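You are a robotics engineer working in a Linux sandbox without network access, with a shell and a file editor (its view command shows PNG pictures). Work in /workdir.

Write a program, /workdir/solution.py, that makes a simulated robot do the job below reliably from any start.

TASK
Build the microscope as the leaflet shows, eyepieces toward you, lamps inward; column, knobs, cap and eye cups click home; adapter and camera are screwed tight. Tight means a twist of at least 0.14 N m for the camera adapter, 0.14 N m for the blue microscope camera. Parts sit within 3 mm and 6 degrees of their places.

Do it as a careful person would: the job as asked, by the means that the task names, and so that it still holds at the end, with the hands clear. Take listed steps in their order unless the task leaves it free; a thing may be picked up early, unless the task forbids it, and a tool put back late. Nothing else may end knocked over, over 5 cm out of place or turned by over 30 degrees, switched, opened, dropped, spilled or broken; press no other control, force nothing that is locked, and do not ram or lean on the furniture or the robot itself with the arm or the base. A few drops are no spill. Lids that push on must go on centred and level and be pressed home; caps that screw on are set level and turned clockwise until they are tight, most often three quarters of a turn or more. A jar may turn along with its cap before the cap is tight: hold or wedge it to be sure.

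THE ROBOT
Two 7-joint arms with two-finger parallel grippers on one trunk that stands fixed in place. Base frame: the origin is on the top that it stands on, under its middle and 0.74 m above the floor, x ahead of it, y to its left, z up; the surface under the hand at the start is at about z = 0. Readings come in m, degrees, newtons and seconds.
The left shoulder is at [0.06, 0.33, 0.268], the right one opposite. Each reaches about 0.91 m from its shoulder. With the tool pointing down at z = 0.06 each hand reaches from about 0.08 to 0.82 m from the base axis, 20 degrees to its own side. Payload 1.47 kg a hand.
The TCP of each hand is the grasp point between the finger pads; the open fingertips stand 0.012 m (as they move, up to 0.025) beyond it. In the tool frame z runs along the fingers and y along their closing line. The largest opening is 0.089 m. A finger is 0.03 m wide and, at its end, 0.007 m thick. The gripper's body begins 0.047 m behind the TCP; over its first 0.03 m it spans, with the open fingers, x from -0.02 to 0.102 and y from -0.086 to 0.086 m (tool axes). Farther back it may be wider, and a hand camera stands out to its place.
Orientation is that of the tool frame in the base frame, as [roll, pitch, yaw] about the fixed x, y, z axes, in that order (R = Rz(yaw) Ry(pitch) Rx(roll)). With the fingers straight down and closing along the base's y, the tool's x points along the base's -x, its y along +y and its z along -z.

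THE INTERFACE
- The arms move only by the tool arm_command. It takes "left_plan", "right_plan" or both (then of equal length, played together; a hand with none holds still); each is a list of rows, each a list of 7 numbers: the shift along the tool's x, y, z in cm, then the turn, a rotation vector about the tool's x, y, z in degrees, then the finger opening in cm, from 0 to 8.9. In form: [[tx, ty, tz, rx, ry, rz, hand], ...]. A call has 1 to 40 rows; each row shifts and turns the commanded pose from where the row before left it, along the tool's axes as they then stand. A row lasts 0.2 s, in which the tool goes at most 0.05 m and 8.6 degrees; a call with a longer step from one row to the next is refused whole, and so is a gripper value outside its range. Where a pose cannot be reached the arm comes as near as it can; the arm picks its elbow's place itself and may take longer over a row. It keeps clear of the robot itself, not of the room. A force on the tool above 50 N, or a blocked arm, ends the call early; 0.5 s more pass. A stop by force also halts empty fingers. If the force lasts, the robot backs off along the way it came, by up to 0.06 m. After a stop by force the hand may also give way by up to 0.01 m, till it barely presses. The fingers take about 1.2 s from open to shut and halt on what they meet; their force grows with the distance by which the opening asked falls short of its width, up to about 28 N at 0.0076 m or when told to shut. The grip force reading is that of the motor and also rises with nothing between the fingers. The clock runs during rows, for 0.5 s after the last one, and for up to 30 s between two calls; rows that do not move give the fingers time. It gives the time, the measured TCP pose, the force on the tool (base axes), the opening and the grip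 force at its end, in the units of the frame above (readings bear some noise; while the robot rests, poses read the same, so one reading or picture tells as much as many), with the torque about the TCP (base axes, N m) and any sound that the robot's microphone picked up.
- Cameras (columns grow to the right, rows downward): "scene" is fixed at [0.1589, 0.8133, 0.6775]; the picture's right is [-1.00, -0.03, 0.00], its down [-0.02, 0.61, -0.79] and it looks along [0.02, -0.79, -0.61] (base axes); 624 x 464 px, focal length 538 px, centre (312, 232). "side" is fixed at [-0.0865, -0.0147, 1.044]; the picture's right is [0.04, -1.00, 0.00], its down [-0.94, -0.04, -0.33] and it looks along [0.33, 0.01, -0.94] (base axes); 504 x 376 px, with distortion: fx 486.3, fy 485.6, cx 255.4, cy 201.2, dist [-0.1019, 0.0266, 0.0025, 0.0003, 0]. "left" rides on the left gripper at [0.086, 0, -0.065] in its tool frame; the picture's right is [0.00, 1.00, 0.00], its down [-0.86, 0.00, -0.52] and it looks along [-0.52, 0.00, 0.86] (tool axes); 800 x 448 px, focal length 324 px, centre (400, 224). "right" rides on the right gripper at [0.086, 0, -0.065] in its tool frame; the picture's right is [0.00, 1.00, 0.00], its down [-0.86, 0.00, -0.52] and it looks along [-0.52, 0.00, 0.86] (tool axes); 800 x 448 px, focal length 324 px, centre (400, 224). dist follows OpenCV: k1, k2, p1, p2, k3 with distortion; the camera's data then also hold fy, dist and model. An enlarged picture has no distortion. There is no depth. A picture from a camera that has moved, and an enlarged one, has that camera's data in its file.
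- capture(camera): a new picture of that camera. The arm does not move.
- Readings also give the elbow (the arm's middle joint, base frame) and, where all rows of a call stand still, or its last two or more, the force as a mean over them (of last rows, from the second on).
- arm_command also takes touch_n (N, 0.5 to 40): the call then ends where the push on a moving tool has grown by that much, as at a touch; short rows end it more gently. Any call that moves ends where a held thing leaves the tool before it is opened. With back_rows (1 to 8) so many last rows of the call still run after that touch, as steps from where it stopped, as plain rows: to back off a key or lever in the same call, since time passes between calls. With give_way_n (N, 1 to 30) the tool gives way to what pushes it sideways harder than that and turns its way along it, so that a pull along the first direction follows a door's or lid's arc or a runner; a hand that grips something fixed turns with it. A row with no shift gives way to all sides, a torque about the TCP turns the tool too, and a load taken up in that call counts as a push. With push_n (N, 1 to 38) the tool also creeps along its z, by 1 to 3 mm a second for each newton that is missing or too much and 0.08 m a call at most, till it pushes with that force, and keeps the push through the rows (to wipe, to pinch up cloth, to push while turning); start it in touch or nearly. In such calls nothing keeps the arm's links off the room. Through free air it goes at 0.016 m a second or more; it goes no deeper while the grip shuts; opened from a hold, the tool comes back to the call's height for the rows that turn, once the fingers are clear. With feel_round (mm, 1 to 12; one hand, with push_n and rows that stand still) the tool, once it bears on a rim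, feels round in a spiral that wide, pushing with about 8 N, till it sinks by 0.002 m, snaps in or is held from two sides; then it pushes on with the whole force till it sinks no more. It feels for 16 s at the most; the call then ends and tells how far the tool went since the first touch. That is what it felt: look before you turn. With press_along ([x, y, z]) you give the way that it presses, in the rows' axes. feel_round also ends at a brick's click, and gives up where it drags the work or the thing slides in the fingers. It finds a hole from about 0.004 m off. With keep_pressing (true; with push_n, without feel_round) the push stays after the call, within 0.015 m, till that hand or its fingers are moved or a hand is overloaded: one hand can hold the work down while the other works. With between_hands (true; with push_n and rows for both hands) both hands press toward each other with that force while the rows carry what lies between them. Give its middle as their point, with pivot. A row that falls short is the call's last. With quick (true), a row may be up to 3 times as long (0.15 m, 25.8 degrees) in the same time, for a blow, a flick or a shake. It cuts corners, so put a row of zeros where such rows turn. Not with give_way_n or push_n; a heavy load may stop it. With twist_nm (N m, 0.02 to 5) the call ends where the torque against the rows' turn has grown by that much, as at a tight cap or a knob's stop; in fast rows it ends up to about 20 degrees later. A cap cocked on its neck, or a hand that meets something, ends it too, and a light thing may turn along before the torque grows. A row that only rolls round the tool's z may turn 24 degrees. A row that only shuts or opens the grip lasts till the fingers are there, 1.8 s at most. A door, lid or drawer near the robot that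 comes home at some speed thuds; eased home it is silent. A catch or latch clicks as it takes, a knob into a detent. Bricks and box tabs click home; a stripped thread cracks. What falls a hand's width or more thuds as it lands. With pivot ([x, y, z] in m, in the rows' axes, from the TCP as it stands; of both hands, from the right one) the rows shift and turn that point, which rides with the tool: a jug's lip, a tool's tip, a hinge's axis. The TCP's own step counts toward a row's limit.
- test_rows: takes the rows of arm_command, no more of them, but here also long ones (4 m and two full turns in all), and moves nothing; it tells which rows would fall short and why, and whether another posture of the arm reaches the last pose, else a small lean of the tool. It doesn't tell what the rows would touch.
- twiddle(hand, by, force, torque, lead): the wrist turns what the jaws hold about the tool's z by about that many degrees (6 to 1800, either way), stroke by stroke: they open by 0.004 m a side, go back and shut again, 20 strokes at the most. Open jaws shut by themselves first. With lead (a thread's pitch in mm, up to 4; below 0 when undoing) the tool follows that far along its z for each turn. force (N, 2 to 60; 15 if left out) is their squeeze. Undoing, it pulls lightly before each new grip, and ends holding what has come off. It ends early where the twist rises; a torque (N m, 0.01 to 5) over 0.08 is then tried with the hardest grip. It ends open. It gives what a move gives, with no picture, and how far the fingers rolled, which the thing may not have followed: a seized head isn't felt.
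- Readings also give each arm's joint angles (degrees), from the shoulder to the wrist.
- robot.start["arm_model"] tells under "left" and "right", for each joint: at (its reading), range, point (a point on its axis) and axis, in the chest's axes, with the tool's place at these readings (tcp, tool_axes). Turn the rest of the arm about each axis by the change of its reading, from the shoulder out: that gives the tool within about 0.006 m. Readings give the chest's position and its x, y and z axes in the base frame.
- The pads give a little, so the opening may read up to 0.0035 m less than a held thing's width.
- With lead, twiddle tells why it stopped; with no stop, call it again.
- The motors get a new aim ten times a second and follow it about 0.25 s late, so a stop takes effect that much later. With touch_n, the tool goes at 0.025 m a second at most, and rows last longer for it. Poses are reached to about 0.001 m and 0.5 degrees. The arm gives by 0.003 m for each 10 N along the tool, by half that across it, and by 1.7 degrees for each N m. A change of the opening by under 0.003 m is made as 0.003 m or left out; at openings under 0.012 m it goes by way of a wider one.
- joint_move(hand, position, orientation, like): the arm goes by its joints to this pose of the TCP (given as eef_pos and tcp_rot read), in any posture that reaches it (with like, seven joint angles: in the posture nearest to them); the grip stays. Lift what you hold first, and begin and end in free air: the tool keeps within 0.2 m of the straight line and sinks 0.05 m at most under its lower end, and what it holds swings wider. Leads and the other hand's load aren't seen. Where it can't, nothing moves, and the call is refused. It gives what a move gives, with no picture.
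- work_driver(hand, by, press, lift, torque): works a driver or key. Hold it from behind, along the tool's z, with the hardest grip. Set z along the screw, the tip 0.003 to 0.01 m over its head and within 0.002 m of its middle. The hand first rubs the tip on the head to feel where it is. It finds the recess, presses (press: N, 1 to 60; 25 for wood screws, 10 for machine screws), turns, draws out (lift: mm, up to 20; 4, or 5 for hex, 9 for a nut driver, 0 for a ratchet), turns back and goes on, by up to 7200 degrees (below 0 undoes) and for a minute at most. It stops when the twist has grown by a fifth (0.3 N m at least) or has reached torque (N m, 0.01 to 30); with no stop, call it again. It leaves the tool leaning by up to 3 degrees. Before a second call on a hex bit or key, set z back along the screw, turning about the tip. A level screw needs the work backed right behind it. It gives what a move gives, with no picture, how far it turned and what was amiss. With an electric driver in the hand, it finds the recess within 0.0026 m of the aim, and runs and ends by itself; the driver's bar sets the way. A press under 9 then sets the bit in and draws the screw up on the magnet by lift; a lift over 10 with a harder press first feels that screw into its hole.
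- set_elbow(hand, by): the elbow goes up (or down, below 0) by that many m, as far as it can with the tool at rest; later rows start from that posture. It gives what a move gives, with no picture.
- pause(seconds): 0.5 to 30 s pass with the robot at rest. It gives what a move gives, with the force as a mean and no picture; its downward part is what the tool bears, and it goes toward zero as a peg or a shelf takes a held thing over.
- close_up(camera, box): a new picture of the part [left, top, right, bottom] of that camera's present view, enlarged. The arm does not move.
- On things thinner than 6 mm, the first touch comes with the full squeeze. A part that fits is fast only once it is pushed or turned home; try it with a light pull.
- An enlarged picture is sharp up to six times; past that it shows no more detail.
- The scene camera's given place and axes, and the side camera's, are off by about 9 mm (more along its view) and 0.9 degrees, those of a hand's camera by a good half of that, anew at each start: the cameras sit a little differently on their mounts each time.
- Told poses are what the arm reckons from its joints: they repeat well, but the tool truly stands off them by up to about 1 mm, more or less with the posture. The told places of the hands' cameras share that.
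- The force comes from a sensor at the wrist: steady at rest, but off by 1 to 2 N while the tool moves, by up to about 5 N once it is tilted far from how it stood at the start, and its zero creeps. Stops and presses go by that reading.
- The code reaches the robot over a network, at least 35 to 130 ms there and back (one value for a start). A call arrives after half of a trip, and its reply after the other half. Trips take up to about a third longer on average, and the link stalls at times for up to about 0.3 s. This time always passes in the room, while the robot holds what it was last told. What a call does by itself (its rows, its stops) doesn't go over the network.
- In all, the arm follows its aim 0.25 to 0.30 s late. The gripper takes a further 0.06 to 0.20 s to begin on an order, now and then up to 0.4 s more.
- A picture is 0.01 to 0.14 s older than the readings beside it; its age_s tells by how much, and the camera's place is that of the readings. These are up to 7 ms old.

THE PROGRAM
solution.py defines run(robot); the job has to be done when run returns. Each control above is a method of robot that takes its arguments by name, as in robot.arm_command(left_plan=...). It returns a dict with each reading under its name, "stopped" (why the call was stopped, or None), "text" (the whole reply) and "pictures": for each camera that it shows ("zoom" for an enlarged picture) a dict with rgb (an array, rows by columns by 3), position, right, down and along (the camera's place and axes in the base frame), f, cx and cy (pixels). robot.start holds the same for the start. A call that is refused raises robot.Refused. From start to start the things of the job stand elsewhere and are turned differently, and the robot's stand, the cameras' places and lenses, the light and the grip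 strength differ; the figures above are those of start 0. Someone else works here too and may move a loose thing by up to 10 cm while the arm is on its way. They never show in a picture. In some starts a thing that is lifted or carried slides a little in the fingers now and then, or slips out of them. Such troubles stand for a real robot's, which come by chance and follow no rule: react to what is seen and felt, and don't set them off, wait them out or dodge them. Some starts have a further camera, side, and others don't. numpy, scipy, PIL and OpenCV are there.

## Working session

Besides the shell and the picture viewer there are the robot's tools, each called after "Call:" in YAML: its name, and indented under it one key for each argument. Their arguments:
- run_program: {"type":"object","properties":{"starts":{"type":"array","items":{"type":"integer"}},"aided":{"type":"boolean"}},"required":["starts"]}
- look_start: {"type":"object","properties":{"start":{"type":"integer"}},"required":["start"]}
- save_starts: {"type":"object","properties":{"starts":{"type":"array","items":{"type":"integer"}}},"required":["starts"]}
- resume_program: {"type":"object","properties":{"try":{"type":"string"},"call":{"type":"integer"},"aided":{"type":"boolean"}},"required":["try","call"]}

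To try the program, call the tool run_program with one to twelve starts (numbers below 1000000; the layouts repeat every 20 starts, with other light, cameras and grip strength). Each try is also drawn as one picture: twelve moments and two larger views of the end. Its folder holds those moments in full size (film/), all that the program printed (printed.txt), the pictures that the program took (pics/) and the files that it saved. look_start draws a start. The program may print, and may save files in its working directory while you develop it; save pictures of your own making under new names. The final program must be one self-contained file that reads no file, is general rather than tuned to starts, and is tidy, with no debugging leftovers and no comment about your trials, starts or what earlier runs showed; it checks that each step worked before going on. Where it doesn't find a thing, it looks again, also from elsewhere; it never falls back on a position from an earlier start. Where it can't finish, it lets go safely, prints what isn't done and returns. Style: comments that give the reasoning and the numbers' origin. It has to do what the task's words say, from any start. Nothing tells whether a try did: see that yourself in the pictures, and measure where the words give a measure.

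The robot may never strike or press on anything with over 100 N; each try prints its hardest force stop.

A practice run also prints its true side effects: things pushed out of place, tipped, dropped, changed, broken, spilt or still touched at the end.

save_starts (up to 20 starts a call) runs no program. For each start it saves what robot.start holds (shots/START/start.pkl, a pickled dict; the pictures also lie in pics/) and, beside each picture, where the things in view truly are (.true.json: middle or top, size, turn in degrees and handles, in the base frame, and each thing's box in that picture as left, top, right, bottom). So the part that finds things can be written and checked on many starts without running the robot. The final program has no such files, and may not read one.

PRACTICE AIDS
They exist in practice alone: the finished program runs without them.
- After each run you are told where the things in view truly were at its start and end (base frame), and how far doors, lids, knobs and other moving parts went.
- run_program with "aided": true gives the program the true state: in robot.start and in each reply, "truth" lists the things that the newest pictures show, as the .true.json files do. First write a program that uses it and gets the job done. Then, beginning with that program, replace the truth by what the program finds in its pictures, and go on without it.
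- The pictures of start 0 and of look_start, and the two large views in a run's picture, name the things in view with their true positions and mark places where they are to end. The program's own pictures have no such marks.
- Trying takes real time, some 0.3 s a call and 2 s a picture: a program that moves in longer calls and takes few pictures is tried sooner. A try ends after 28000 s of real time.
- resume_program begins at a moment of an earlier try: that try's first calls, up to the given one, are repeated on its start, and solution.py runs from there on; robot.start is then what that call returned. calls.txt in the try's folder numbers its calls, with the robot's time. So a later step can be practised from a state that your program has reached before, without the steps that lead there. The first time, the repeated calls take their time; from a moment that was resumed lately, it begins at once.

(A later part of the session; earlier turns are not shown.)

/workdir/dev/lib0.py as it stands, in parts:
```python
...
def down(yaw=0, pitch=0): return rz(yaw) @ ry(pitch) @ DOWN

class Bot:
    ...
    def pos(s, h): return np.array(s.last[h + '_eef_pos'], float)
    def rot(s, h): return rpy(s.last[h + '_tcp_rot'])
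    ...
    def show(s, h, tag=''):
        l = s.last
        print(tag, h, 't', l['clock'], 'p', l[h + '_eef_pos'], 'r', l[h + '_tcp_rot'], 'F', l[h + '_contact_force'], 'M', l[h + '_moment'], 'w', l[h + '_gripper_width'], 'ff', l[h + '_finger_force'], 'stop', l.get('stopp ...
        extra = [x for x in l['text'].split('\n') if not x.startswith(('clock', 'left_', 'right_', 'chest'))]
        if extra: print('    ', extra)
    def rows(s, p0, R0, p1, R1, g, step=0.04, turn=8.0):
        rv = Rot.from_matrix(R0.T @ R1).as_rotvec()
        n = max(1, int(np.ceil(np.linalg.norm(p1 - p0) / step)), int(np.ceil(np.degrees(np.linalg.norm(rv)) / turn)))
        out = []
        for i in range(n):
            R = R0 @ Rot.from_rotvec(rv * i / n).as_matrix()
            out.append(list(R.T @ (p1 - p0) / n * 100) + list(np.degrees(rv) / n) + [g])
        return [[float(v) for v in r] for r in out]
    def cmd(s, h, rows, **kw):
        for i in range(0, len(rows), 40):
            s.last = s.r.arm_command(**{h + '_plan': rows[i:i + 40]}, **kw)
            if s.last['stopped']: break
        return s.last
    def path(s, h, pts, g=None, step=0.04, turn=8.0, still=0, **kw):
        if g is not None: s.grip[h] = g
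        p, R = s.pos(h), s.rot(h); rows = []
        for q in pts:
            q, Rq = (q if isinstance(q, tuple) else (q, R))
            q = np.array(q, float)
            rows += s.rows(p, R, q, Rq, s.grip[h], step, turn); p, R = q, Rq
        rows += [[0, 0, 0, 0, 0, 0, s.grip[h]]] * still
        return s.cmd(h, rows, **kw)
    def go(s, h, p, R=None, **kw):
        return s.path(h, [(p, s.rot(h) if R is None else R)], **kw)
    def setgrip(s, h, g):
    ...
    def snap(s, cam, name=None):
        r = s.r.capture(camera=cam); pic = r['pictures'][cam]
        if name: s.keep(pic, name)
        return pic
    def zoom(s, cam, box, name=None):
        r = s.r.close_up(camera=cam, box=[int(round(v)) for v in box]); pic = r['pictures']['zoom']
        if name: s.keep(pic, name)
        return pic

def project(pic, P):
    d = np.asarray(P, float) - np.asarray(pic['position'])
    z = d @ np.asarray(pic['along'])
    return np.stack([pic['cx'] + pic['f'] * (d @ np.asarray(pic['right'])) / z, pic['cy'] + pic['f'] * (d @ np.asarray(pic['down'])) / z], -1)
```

View /workdir/pics/leaf_a.png

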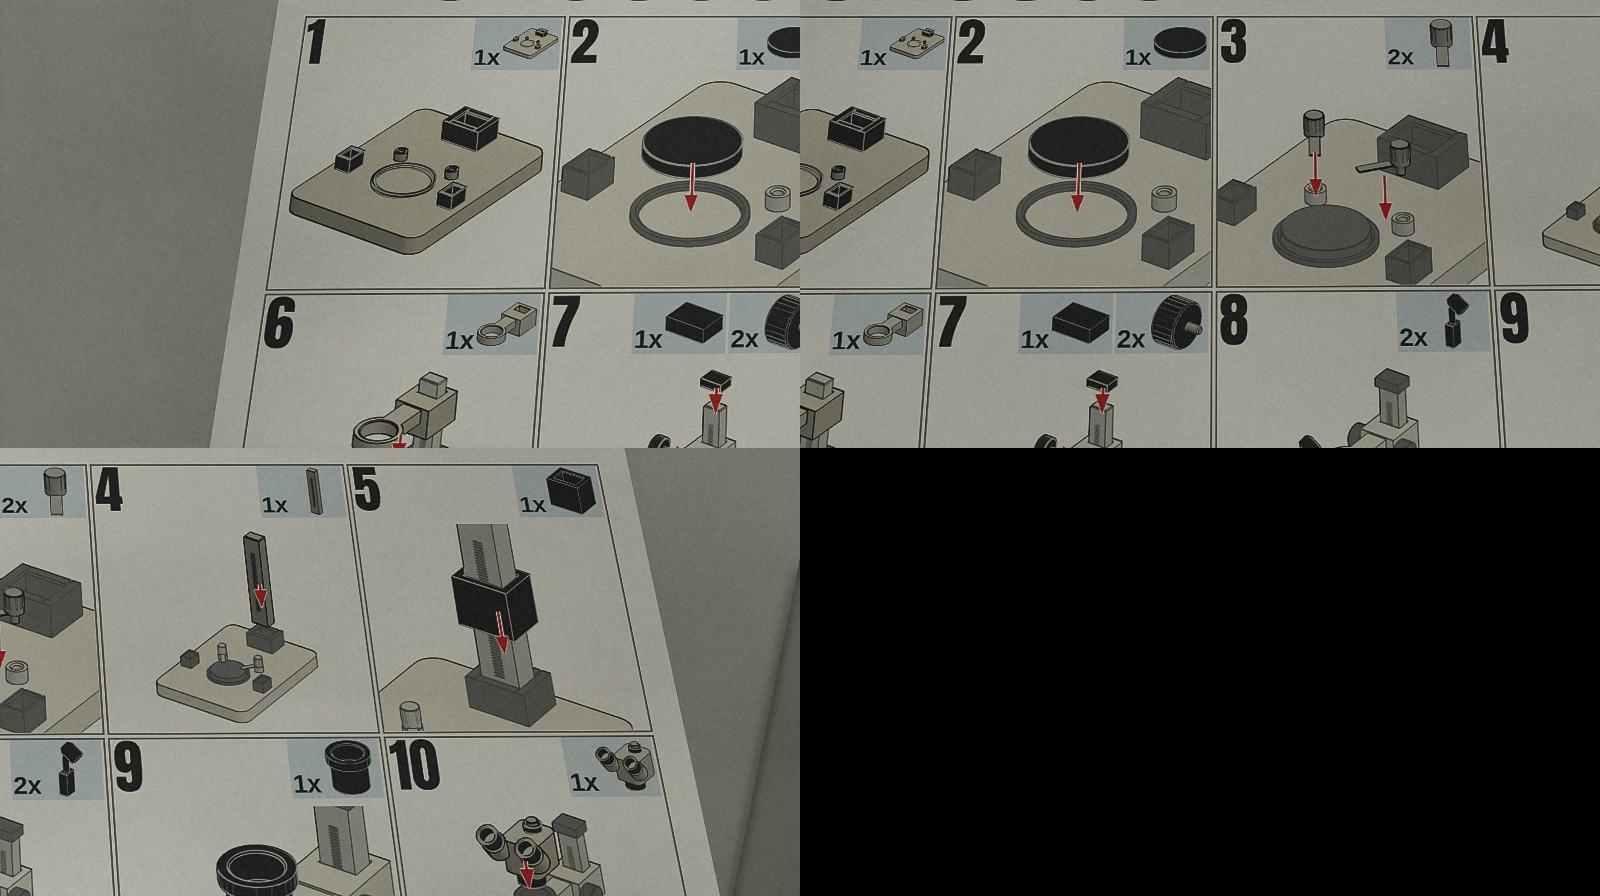

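View /workdir/pics/leaf_b.png

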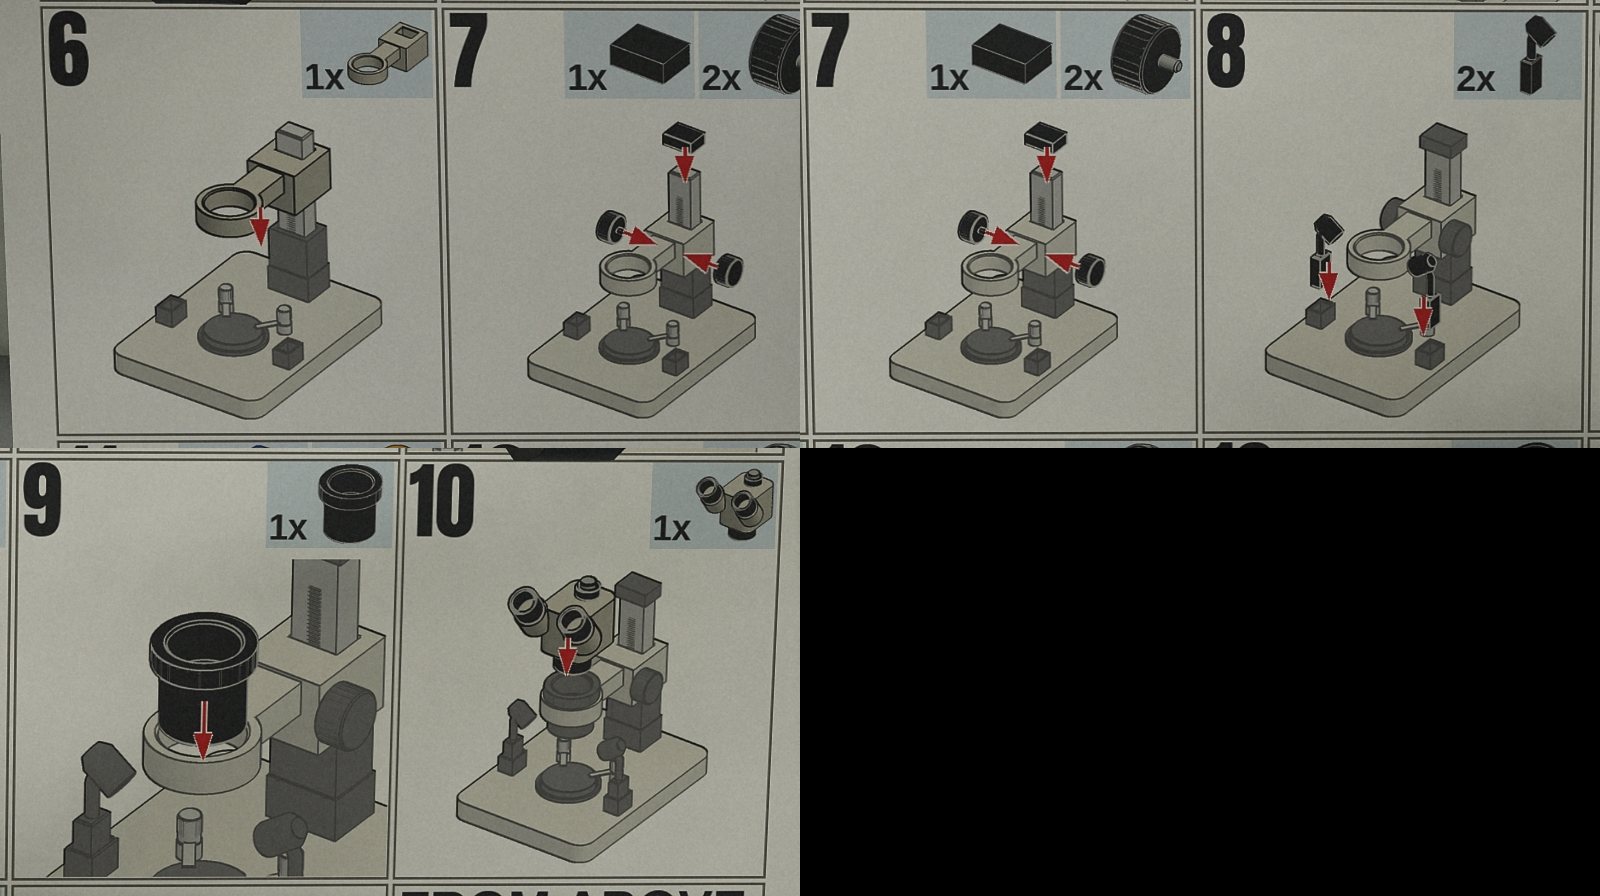

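View /workdir/pics/leaf_c.png

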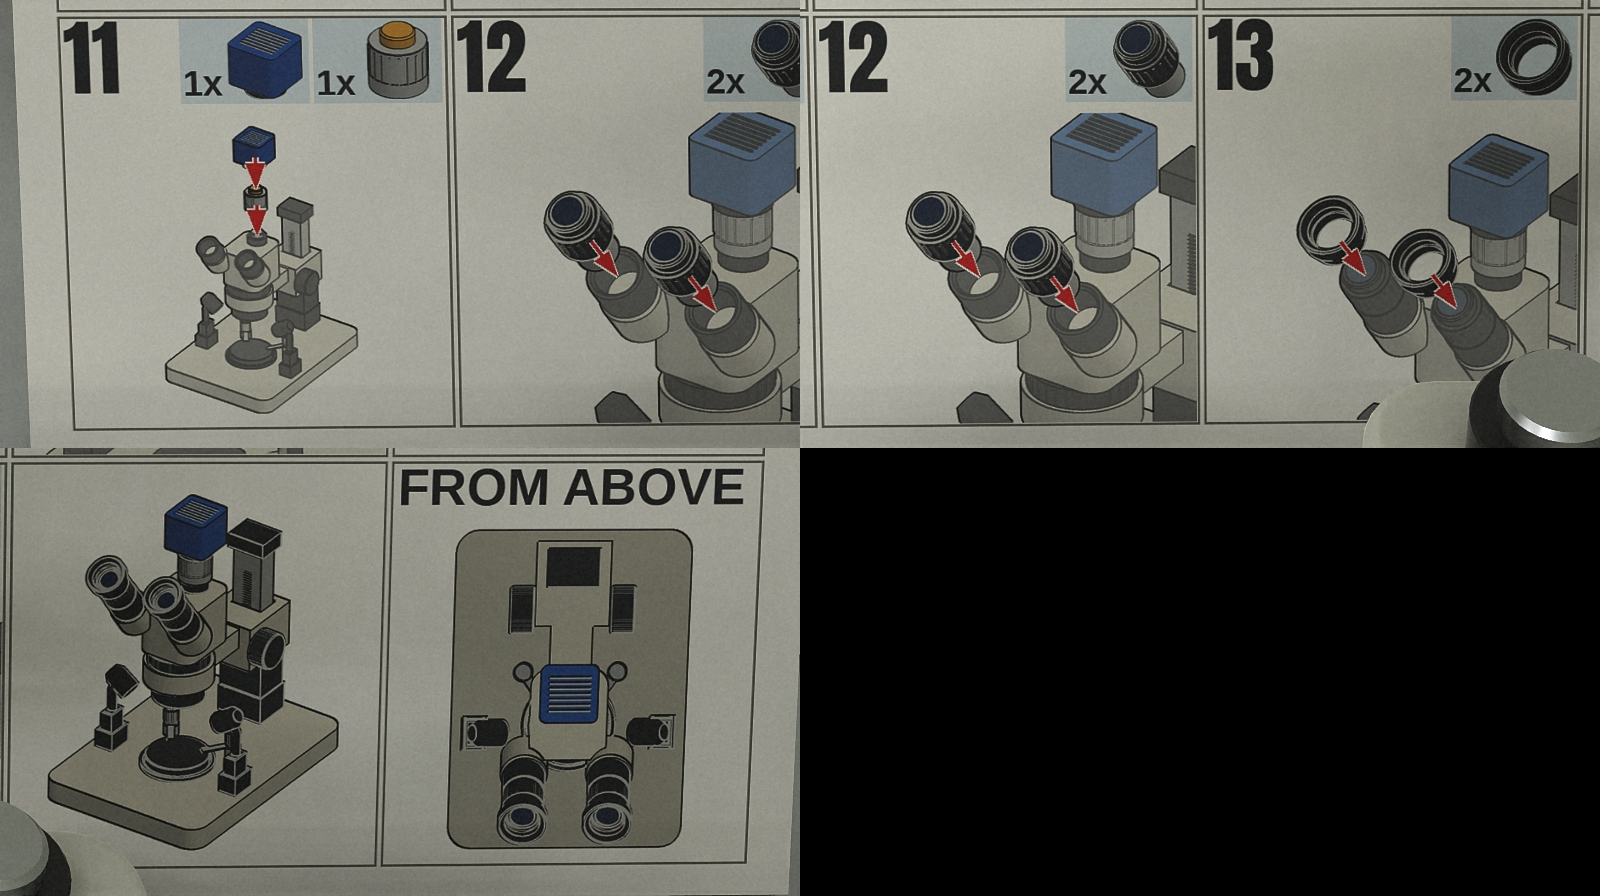

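```bash
cd /workdir; python3 - <<'E'
s=open('dev/lib0.py').read()
s=s.replace("        s.n = 0\n","        s.n = 0\n        s.aim = {h: (s.pos(h), s.rot(h)) for h in ('left', 'right')}\n")
s=s.replace("""            if s.last['stopped']: break
""","""            p, R = s.aim[h]
            for r in rows[i:i + 40]:
                p = p + R @ np.array(r[:3]) / 100; R = R @ Rot.from_rotvec(np.radians(r[3:6])).as_matrix()
            s.aim[h] = (p, R)
            if s.last['stopped'] or np.linalg.norm(p - s.pos(h)) > 0.006 or kw.get('push_n'):
                s.aim[h] = (s.pos(h), s.rot(h))
                if not kw: print('short/stop', p.round(4)); s.show(h)
                break
""")
s=s.replace("p, R = s.pos(h), s.rot(h); rows = []","p, R = s.aim[h]; rows = []")
s=s.replace("[(p, s.rot(h) if R is None else R)]","[(p, s.aim[h][1] if R is None else R)]")
s+='''
CAM = np.array([0.086, 0, -0.065]); ALONG = np.array([-0.5174, 0, 0.8557])
def view(target, dist, yaw=0, pitch=0):
    R = down(yaw, pitch)
    return np.array(target) - R @ (ALONG * dist + CAM), R
def zoom_at(b, h, P, size, name, pic):
    u = project(pic, P); d = (np.array(P) - pic['position']) @ pic['along']
    hh = max(size / d * pic['f'], 75) / 2
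    u = np.clip(u, [hh * 800 / 448, hh], [800 - hh * 800 / 448, 448 - hh])
    return b.zoom(h, [u[0] - hh * 800 / 448, u[1] - hh, u[0] + hh * 800 / 448, u[1] + hh], name)
'''
open('dev/lib0.py','w').write(s)
E
cat > dev/e1.py <<'E'
def run(robot):
    b = Bot(robot)
    k=0
    def shot(h,t,d,yaw,pitch,zs=()):
        nonlocal k
        p,R=view(t,d,yaw,pitch)
        b.path(h,[(p,R)],still=2); b.show(h,str(k))
        pic=b.snap(h,f'v{k:02d}')
        for i,(P,size) in enumerate(zs): zoom_at(b,h,P,size,f'v{k:02d}_{i}',pic)
        k+=1
    B=[([0.37,0.085,0.04],0.08),([0.26,0.085,0.02],0.1)]
    shot('left',[0.29,0.085,0.02],0.25,0,31,B)
    shot('left',[0.32,0.085,0.02],0.25,0,0,B)
    shot('left',[0.29,0.085,0.02],0.25,-60,0,B)
    shot('left',[0.29,0.085,0.02],0.25,60,0,B)
    b.go('left',[0.35,0.15,0.3],down())
    L=[([0.37,0.314,0.03],0.09),([0.29,0.314,0.03],0.09),([0.203,0.36,0.02],0.06),([0.37,0.402,0.03],0.08),([0.31,0.23,0.02],0.13)]
    shot('left',[0.29,0.31,0.02],0.33,0,31,L)
    shot('left',[0.33,0.31,0.02],0.35,0,0,L)
    shot('left',[0.29,0.31,0.02],0.35,-70,0,L)
    b.go('left',[0.35,0.3,0.33],down())
    Rr=[([0.379,-0.178,0.06],0.13),([0.272,-0.19,0.04],0.1),([0.2,-0.18,0.03],0.07),([0.22,-0.07,0.02],0.11),([0.35,-0.07,0.02],0.13),([0.33,-0.27,0.02],0.08),([0.24,-0.28,0.02],0.11)]
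    shot('right',[0.28,-0.17,0.02],0.28,0,31,Rr)
    shot('right',[0.33,-0.17,0.02],0.3,0,0,Rr)
    shot('right',[0.29,-0.17,0.02],0.3,70,0,Rr)
    shot('right',[0.29,-0.17,0.02],0.3,-70,0,Rr)
E
cat dev/lib0.py dev/e1.py > solution.py
```

```text
(no output)
```

Call:
run_program:
  starts: [0]

```text
start 0: the program ran to its end; ended at 58 s after 75 calls; force stops 0; side effects: none; picture: runs/005_start0/film.png
truly, at the start (base frame, m): stage plate middle [0.199, 0.269, 0.009], turned -99.0 degrees; stage clip middle [0.203, 0.335, 0.019], turned -90.0 degrees; stage clip middle [0.203, 0.39, 0.019], turned -90.0 degrees; spot lamp middle [0.272, -0.158, 0.045], turned -90.0 degrees; spot lamp middle [0.272, -0.224, 0.045], turned -90.0 degrees; height spacer middle [0.272, 0.239, 0.025], turned -91.0 degrees; focus arm middle [0.34, 0.314, 0.026], turned -90.0 degrees; objective lens middle [0.381, -0.056, 0.03], turned -87.0 degrees; microscope head middle [0.379, -0.178, 0.056], turned -90.0 degrees; eyepiece middle [0.198, -0.148, 0.03], turned -90.0 degrees; eyepiece middle [0.198, -0.214, 0.03], turned -90.0 degrees; microscope column middle [0.37, 0.402, 0.093], turned -90.0 degrees; focus knob middle [0.19, -0.075, 0.021], turned 0.0 degrees; focus knob middle [0.256, -0.065, 0.021], turned 0.0 degrees; column cap middle [0.348, 0.223, 0.011], turned -83.0 degrees; rubber eye cup middle [0.209, -0.273, 0.013], turned -88.0 degrees
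truly, at the end (base frame, m): stage plate middle [0.199, 0.269, 0.009], turned -99.0 degrees; stage clip middle [0.203, 0.335, 0.019], turned -90.0 degrees; stage clip middle [0.203, 0.39, 0.019], turned -90.0 degrees; spot lamp middle [0.272, -0.158, 0.045], turned -90.0 degrees; spot lamp middle [0.272, -0.224, 0.045], turned -90.0 degrees; height spacer middle [0.272, 0.239, 0.025], turned -91.0 degrees; focus arm middle [0.34, 0.314, 0.026], turned -90.0 degrees; objective lens middle [0.381, -0.056, 0.03], turned -87.0 degrees; microscope head middle [0.379, -0.178, 0.056], turned -90.0 degrees; eyepiece middle [0.198, -0.148, 0.03], turned -90.0 degrees; eyepiece middle [0.198, -0.214, 0.03], turned -90.0 degrees; microscope column middle [0.37, 0.402, 0.093], turned -90.0 degrees; focus knob middle [0.19, -0.075, 0.021], turned 0.0 degrees; focus knob middle [0.256, -0.065, 0.021], turned 0.0 degrees; column cap middle [0.348, 0.223, 0.011], turned -83.0 degrees; rubber eye cup middle [0.209, -0.273, 0.013], turned -88.0 degrees
stop None q [67.0, -19.3, -13.1, 146.3, -5.5, 52.5, -61.9]
     ["left joints allow a turn about the tool's z of: [160.0, -250.0]"]
4 left t 20.3 p [0.3287, 0.3104, 0.2502] r [-179.9, -30.9, 179.9] F [-0.1, -0.5, -0.3] M [0.08, 0.02, -0.03] w 0.0889 ff 0.1 stop None q [71.5, -28.6, -58.9, 125.7, -13.0, 100.1, -156.5]
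     ["left joints allow a turn about the tool's z of: [100.0, -350.0]"]
5 left t 24.4 p [0.2344, 0.3104, 0.254] r [179.8, 0.1, -180.0] F [0.1, -0.1, 0.0] M [0.01, 0.03, 0.0] w 0.0889 ff 0.1 stop None q [48.7, -74.2, -23.8, 156.3, -23.1, 96.0, -140.7]
     ["left joints allow a turn about the tool's z of: [100.0, -280.0]"]
6 left t 29.6 p [0.2575, 0.3994, 0.2539] r [-179.9, 0.1, 110.0] F [0.1, 0.0, -0.2] M [0.01, 0.03, 0.01] w 0.0889 ff 0.1 stop None q [102.5, -114.7, -26.5, 143.3, -45.1, 145.1, -175.3]
     ["left joints allow a turn about the tool's z of: [0.0, -360.0]"]
7 right t 36.4 p [0.319, -0.1702, 0.1994] r [180.0, -31.0, 180.0] F [0.0, -0.7, -1.2] M [0.08, 0.08, -0.04] w 0.0889 ff 0.0 stop None q [-68.9, -46.4, 75.2, 124.8, 38.7, 106.1, 165.9]
     ["right joints allow a turn about the tool's z of: [50.0, -360.0]"]
8 right t 41.9 p [0.2605, -0.1705, 0.2113] r [179.9, 0.1, 179.8] F [0.2, -0.1, -0.2] M [0.01, 0.03, 0.0] w 0.0889 ff 0.0 stop None q [-35.6, -80.5, 49.2, 150.9, 49.5, 99.7, 166.6]
     ["right joints allow a turn about the tool's z of: [10.0, -360.0]"]
9 right t 48.2 p [0.2662, -0.2347, 0.2111] r [-180.0, -0.2, -110.0] F [0.0, 0.0, -0.2] M [0.0, 0.0, 0.0] w 0.0889 ff 0.2 stop None q [-23.4, -66.0, 36.7, 157.4, 33.0, 84.7, 99.9]
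     ["right joints allow a turn about the tool's z of: [90.0, -360.0]"]
short/stop [ 0.2663 -0.105   0.2117]
 right t 54.5 p [0.2665, -0.1611, 0.2114] r [-179.8, 0.1, 170.4] F [0.1, -0.1, 0.0] M [0.0, 0.01, 0.0] w 0.0889 ff 0.1 stop None q [-39.4, -83.2, 51.0, 148.7, 52.1, 102.7, 174.6]
     ["right hand out of reach, approached as far as the arm can: row 11 (row 11: the arm would meet the robot's body; short by 0.005 m and 6.0 degrees)", "right joints allow a turn about the tool's z of: [0.0, -360.0]"]
10 right t 54.5 p [0.2665, -0.1611, 0.2114] r [-179.8, 0.1, 170.4] F [0.1, -0.1, 0.0] M [0.0, 0.01, 0.0] w 0.0889 ff 0.1 stop None q [-39.4, -83.2, 51.0, 148.7, 52.1, 102.7, 174.6]
     ["right hand out of reach, approached as far as the arm can: row 11 (row 11: the arm would meet the robot's body; short by 0.005 m and 6.0 degrees)", "right joints allow a turn about the tool's z of: [0.0, -360.0]"]
```

```bash
cd /workdir; cat > dev/mont.py <<'E'
import sys
from PIL import Image, ImageDraw
# usage: mont.py out cols scale files...
out,cols,sc=sys.argv[1],int(sys.argv[2]),float(sys.argv[3]); fs=sys.argv[4:]
ims=[Image.open(f).convert('RGB') for f in fs]
W=int(max(i.size[0] for i in ims)*sc);H=int(max(i.size[1] for i in ims)*sc)
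m=Image.new('RGB',(W*cols,H*((len(ims)+cols-1)//cols)))
import os
g=float(os.environ.get('G',0.7))
for k,i in enumerate(ims):
    i=i.point(lambda v:int(255*(v/255)**g)).resize((int(i.size[0]*sc),int(i.size[1]*sc)),Image.LANCZOS)
    ImageDraw.Draw(i).text((3,3),os.path.basename(fs[k]),fill=(255,255,0))
    m.paste(i,((k%cols)*W,(k//cols)*H))
m.save(out)
E
d=runs/005_start0; python3 dev/mont.py pics/m1.png 2 1 $d/v00.png $d/v01.png $d/v00_0.png $d/v01_0.png $d/v00_1.png $d/v01_1.png; python3 dev/mont.py pics/m2.png 2 1 $d/v04.png $d/v05.png $d/v04_0.png $d/v05_0.png $d/v04_2.png $d/v05_2.png; head -8 $d/printed.txt
```

```text
0 left t 2.1 p [0.3293, 0.0847, 0.1699] r [-179.9, -30.9, -179.8] F [-0.2, 0.3, -0.1] M [-0.04, -0.02, 0.03] w 0.0889 ff 0.0 stop None q [27.2, 4.6, 5.0, 121.5, 15.9, 81.0, -153.9]
     ["left joints allow a turn about the tool's z of: [20.0, -330.0]"]
1 left t 5.4 p [0.2766, 0.0849, 0.1687] r [-179.8, 0.1, -180.0] F [0.3, -0.2, 0.3] M [0.04, 0.04, 0.01] w 0.0889 ff 0.1 stop None q [33.0, -24.8, 15.1, 150.5, 7.9, 53.6, -138.0]
     ["left joints allow a turn about the tool's z of: [40.0, -350.0]"]
2 left t 9.2 p [0.2679, 0.1228, 0.1688] r [180.0, -0.2, 120.1] F [0.3, -0.2, 0.0] M [0.02, 0.04, 0.01] w 0.0889 ff 0.0 stop None q [80.9, -37.7, -34.5, 154.9, -23.6, 60.0, -175.2]
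     ["left joints allow a turn about the tool's z of: [40.0, -360.0]"]
3 left t 14.6 p [0.2682, 0.048, 0.1685] r [-179.8, 0.0, -120.0] F [0.1, 0.1, 0.1] M [-0.02, 0.01, 0.01] w 0.0889 ff 0.0 stop None q [67.0, -19.3, -13.1, 146.3, -5.5, 52.5, -61.9]
     ["left joints allow a turn about the tool's z of: [160.0, -250.0]"]
```

View /workdir/pics/m1.png

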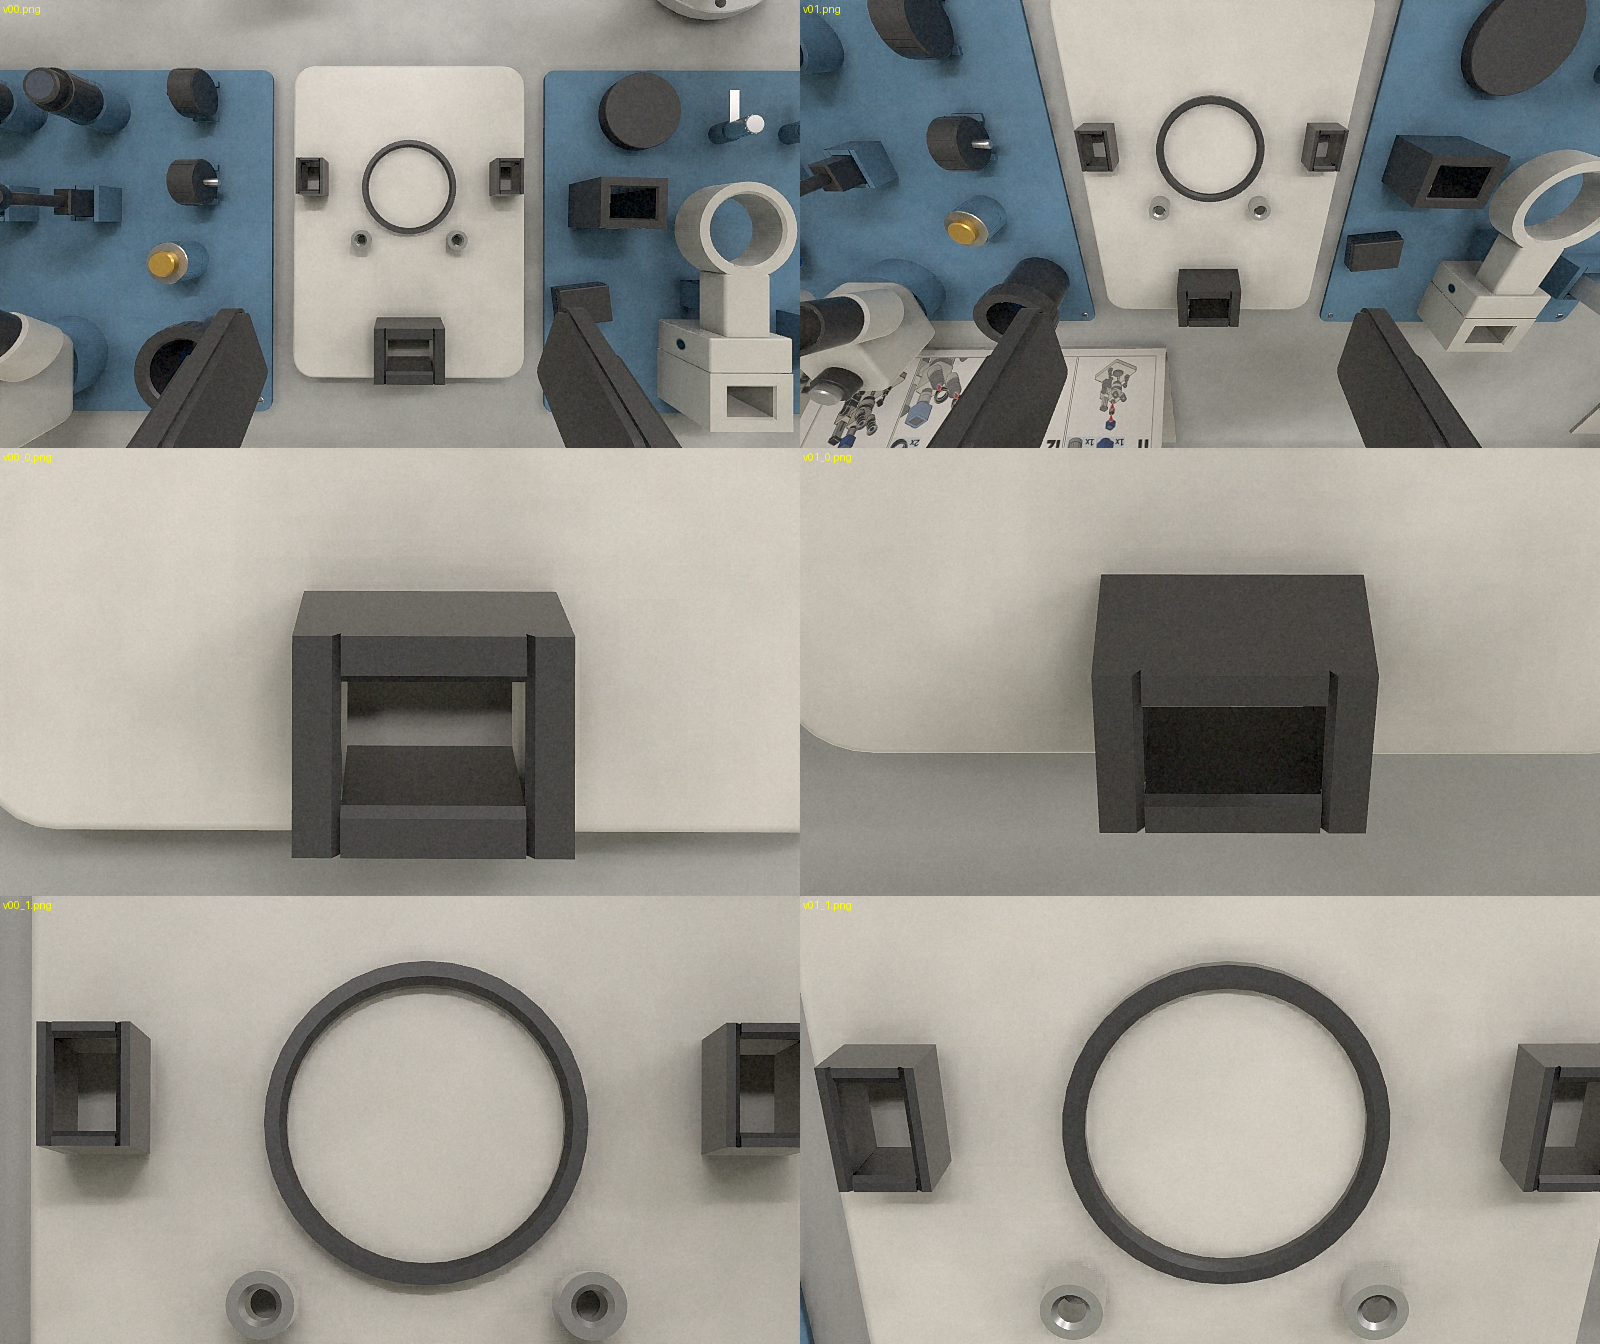

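View /workdir/pics/m2.png

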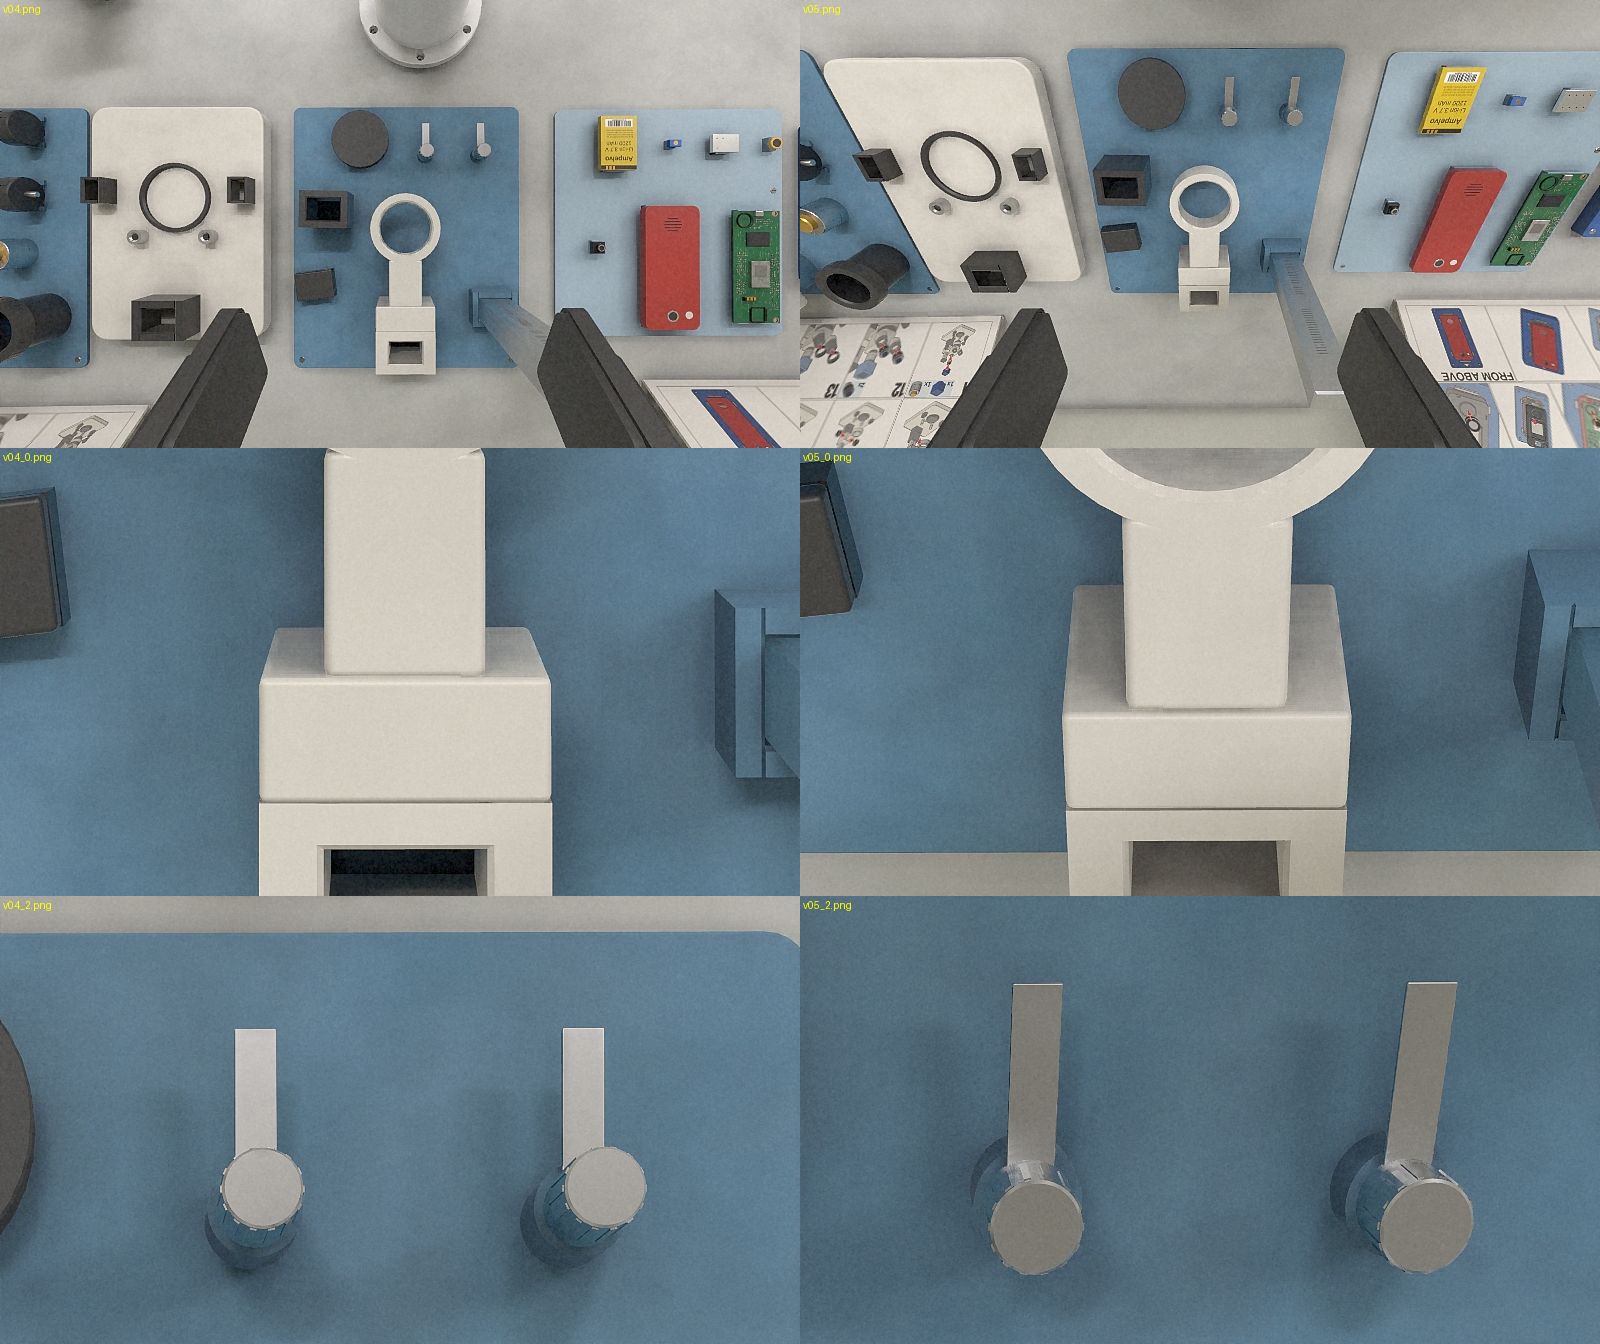

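```bash
cd /workdir; d=runs/005_start0; G=0.6 python3 dev/mont.py pics/m1.png 2 1 $d/v07.png $d/v08.png $d/v09.png $d/v09_0.png $d/v08_1.png $d/v08_2.png; G=0.6 python3 dev/mont.py pics/m2.png 2 1 $d/v07_3.png $d/v09_3.png $d/v08_4.png $d/v08_5.png $d/v08_6.png $d/v06_4.png
```

```text
(no output)
```

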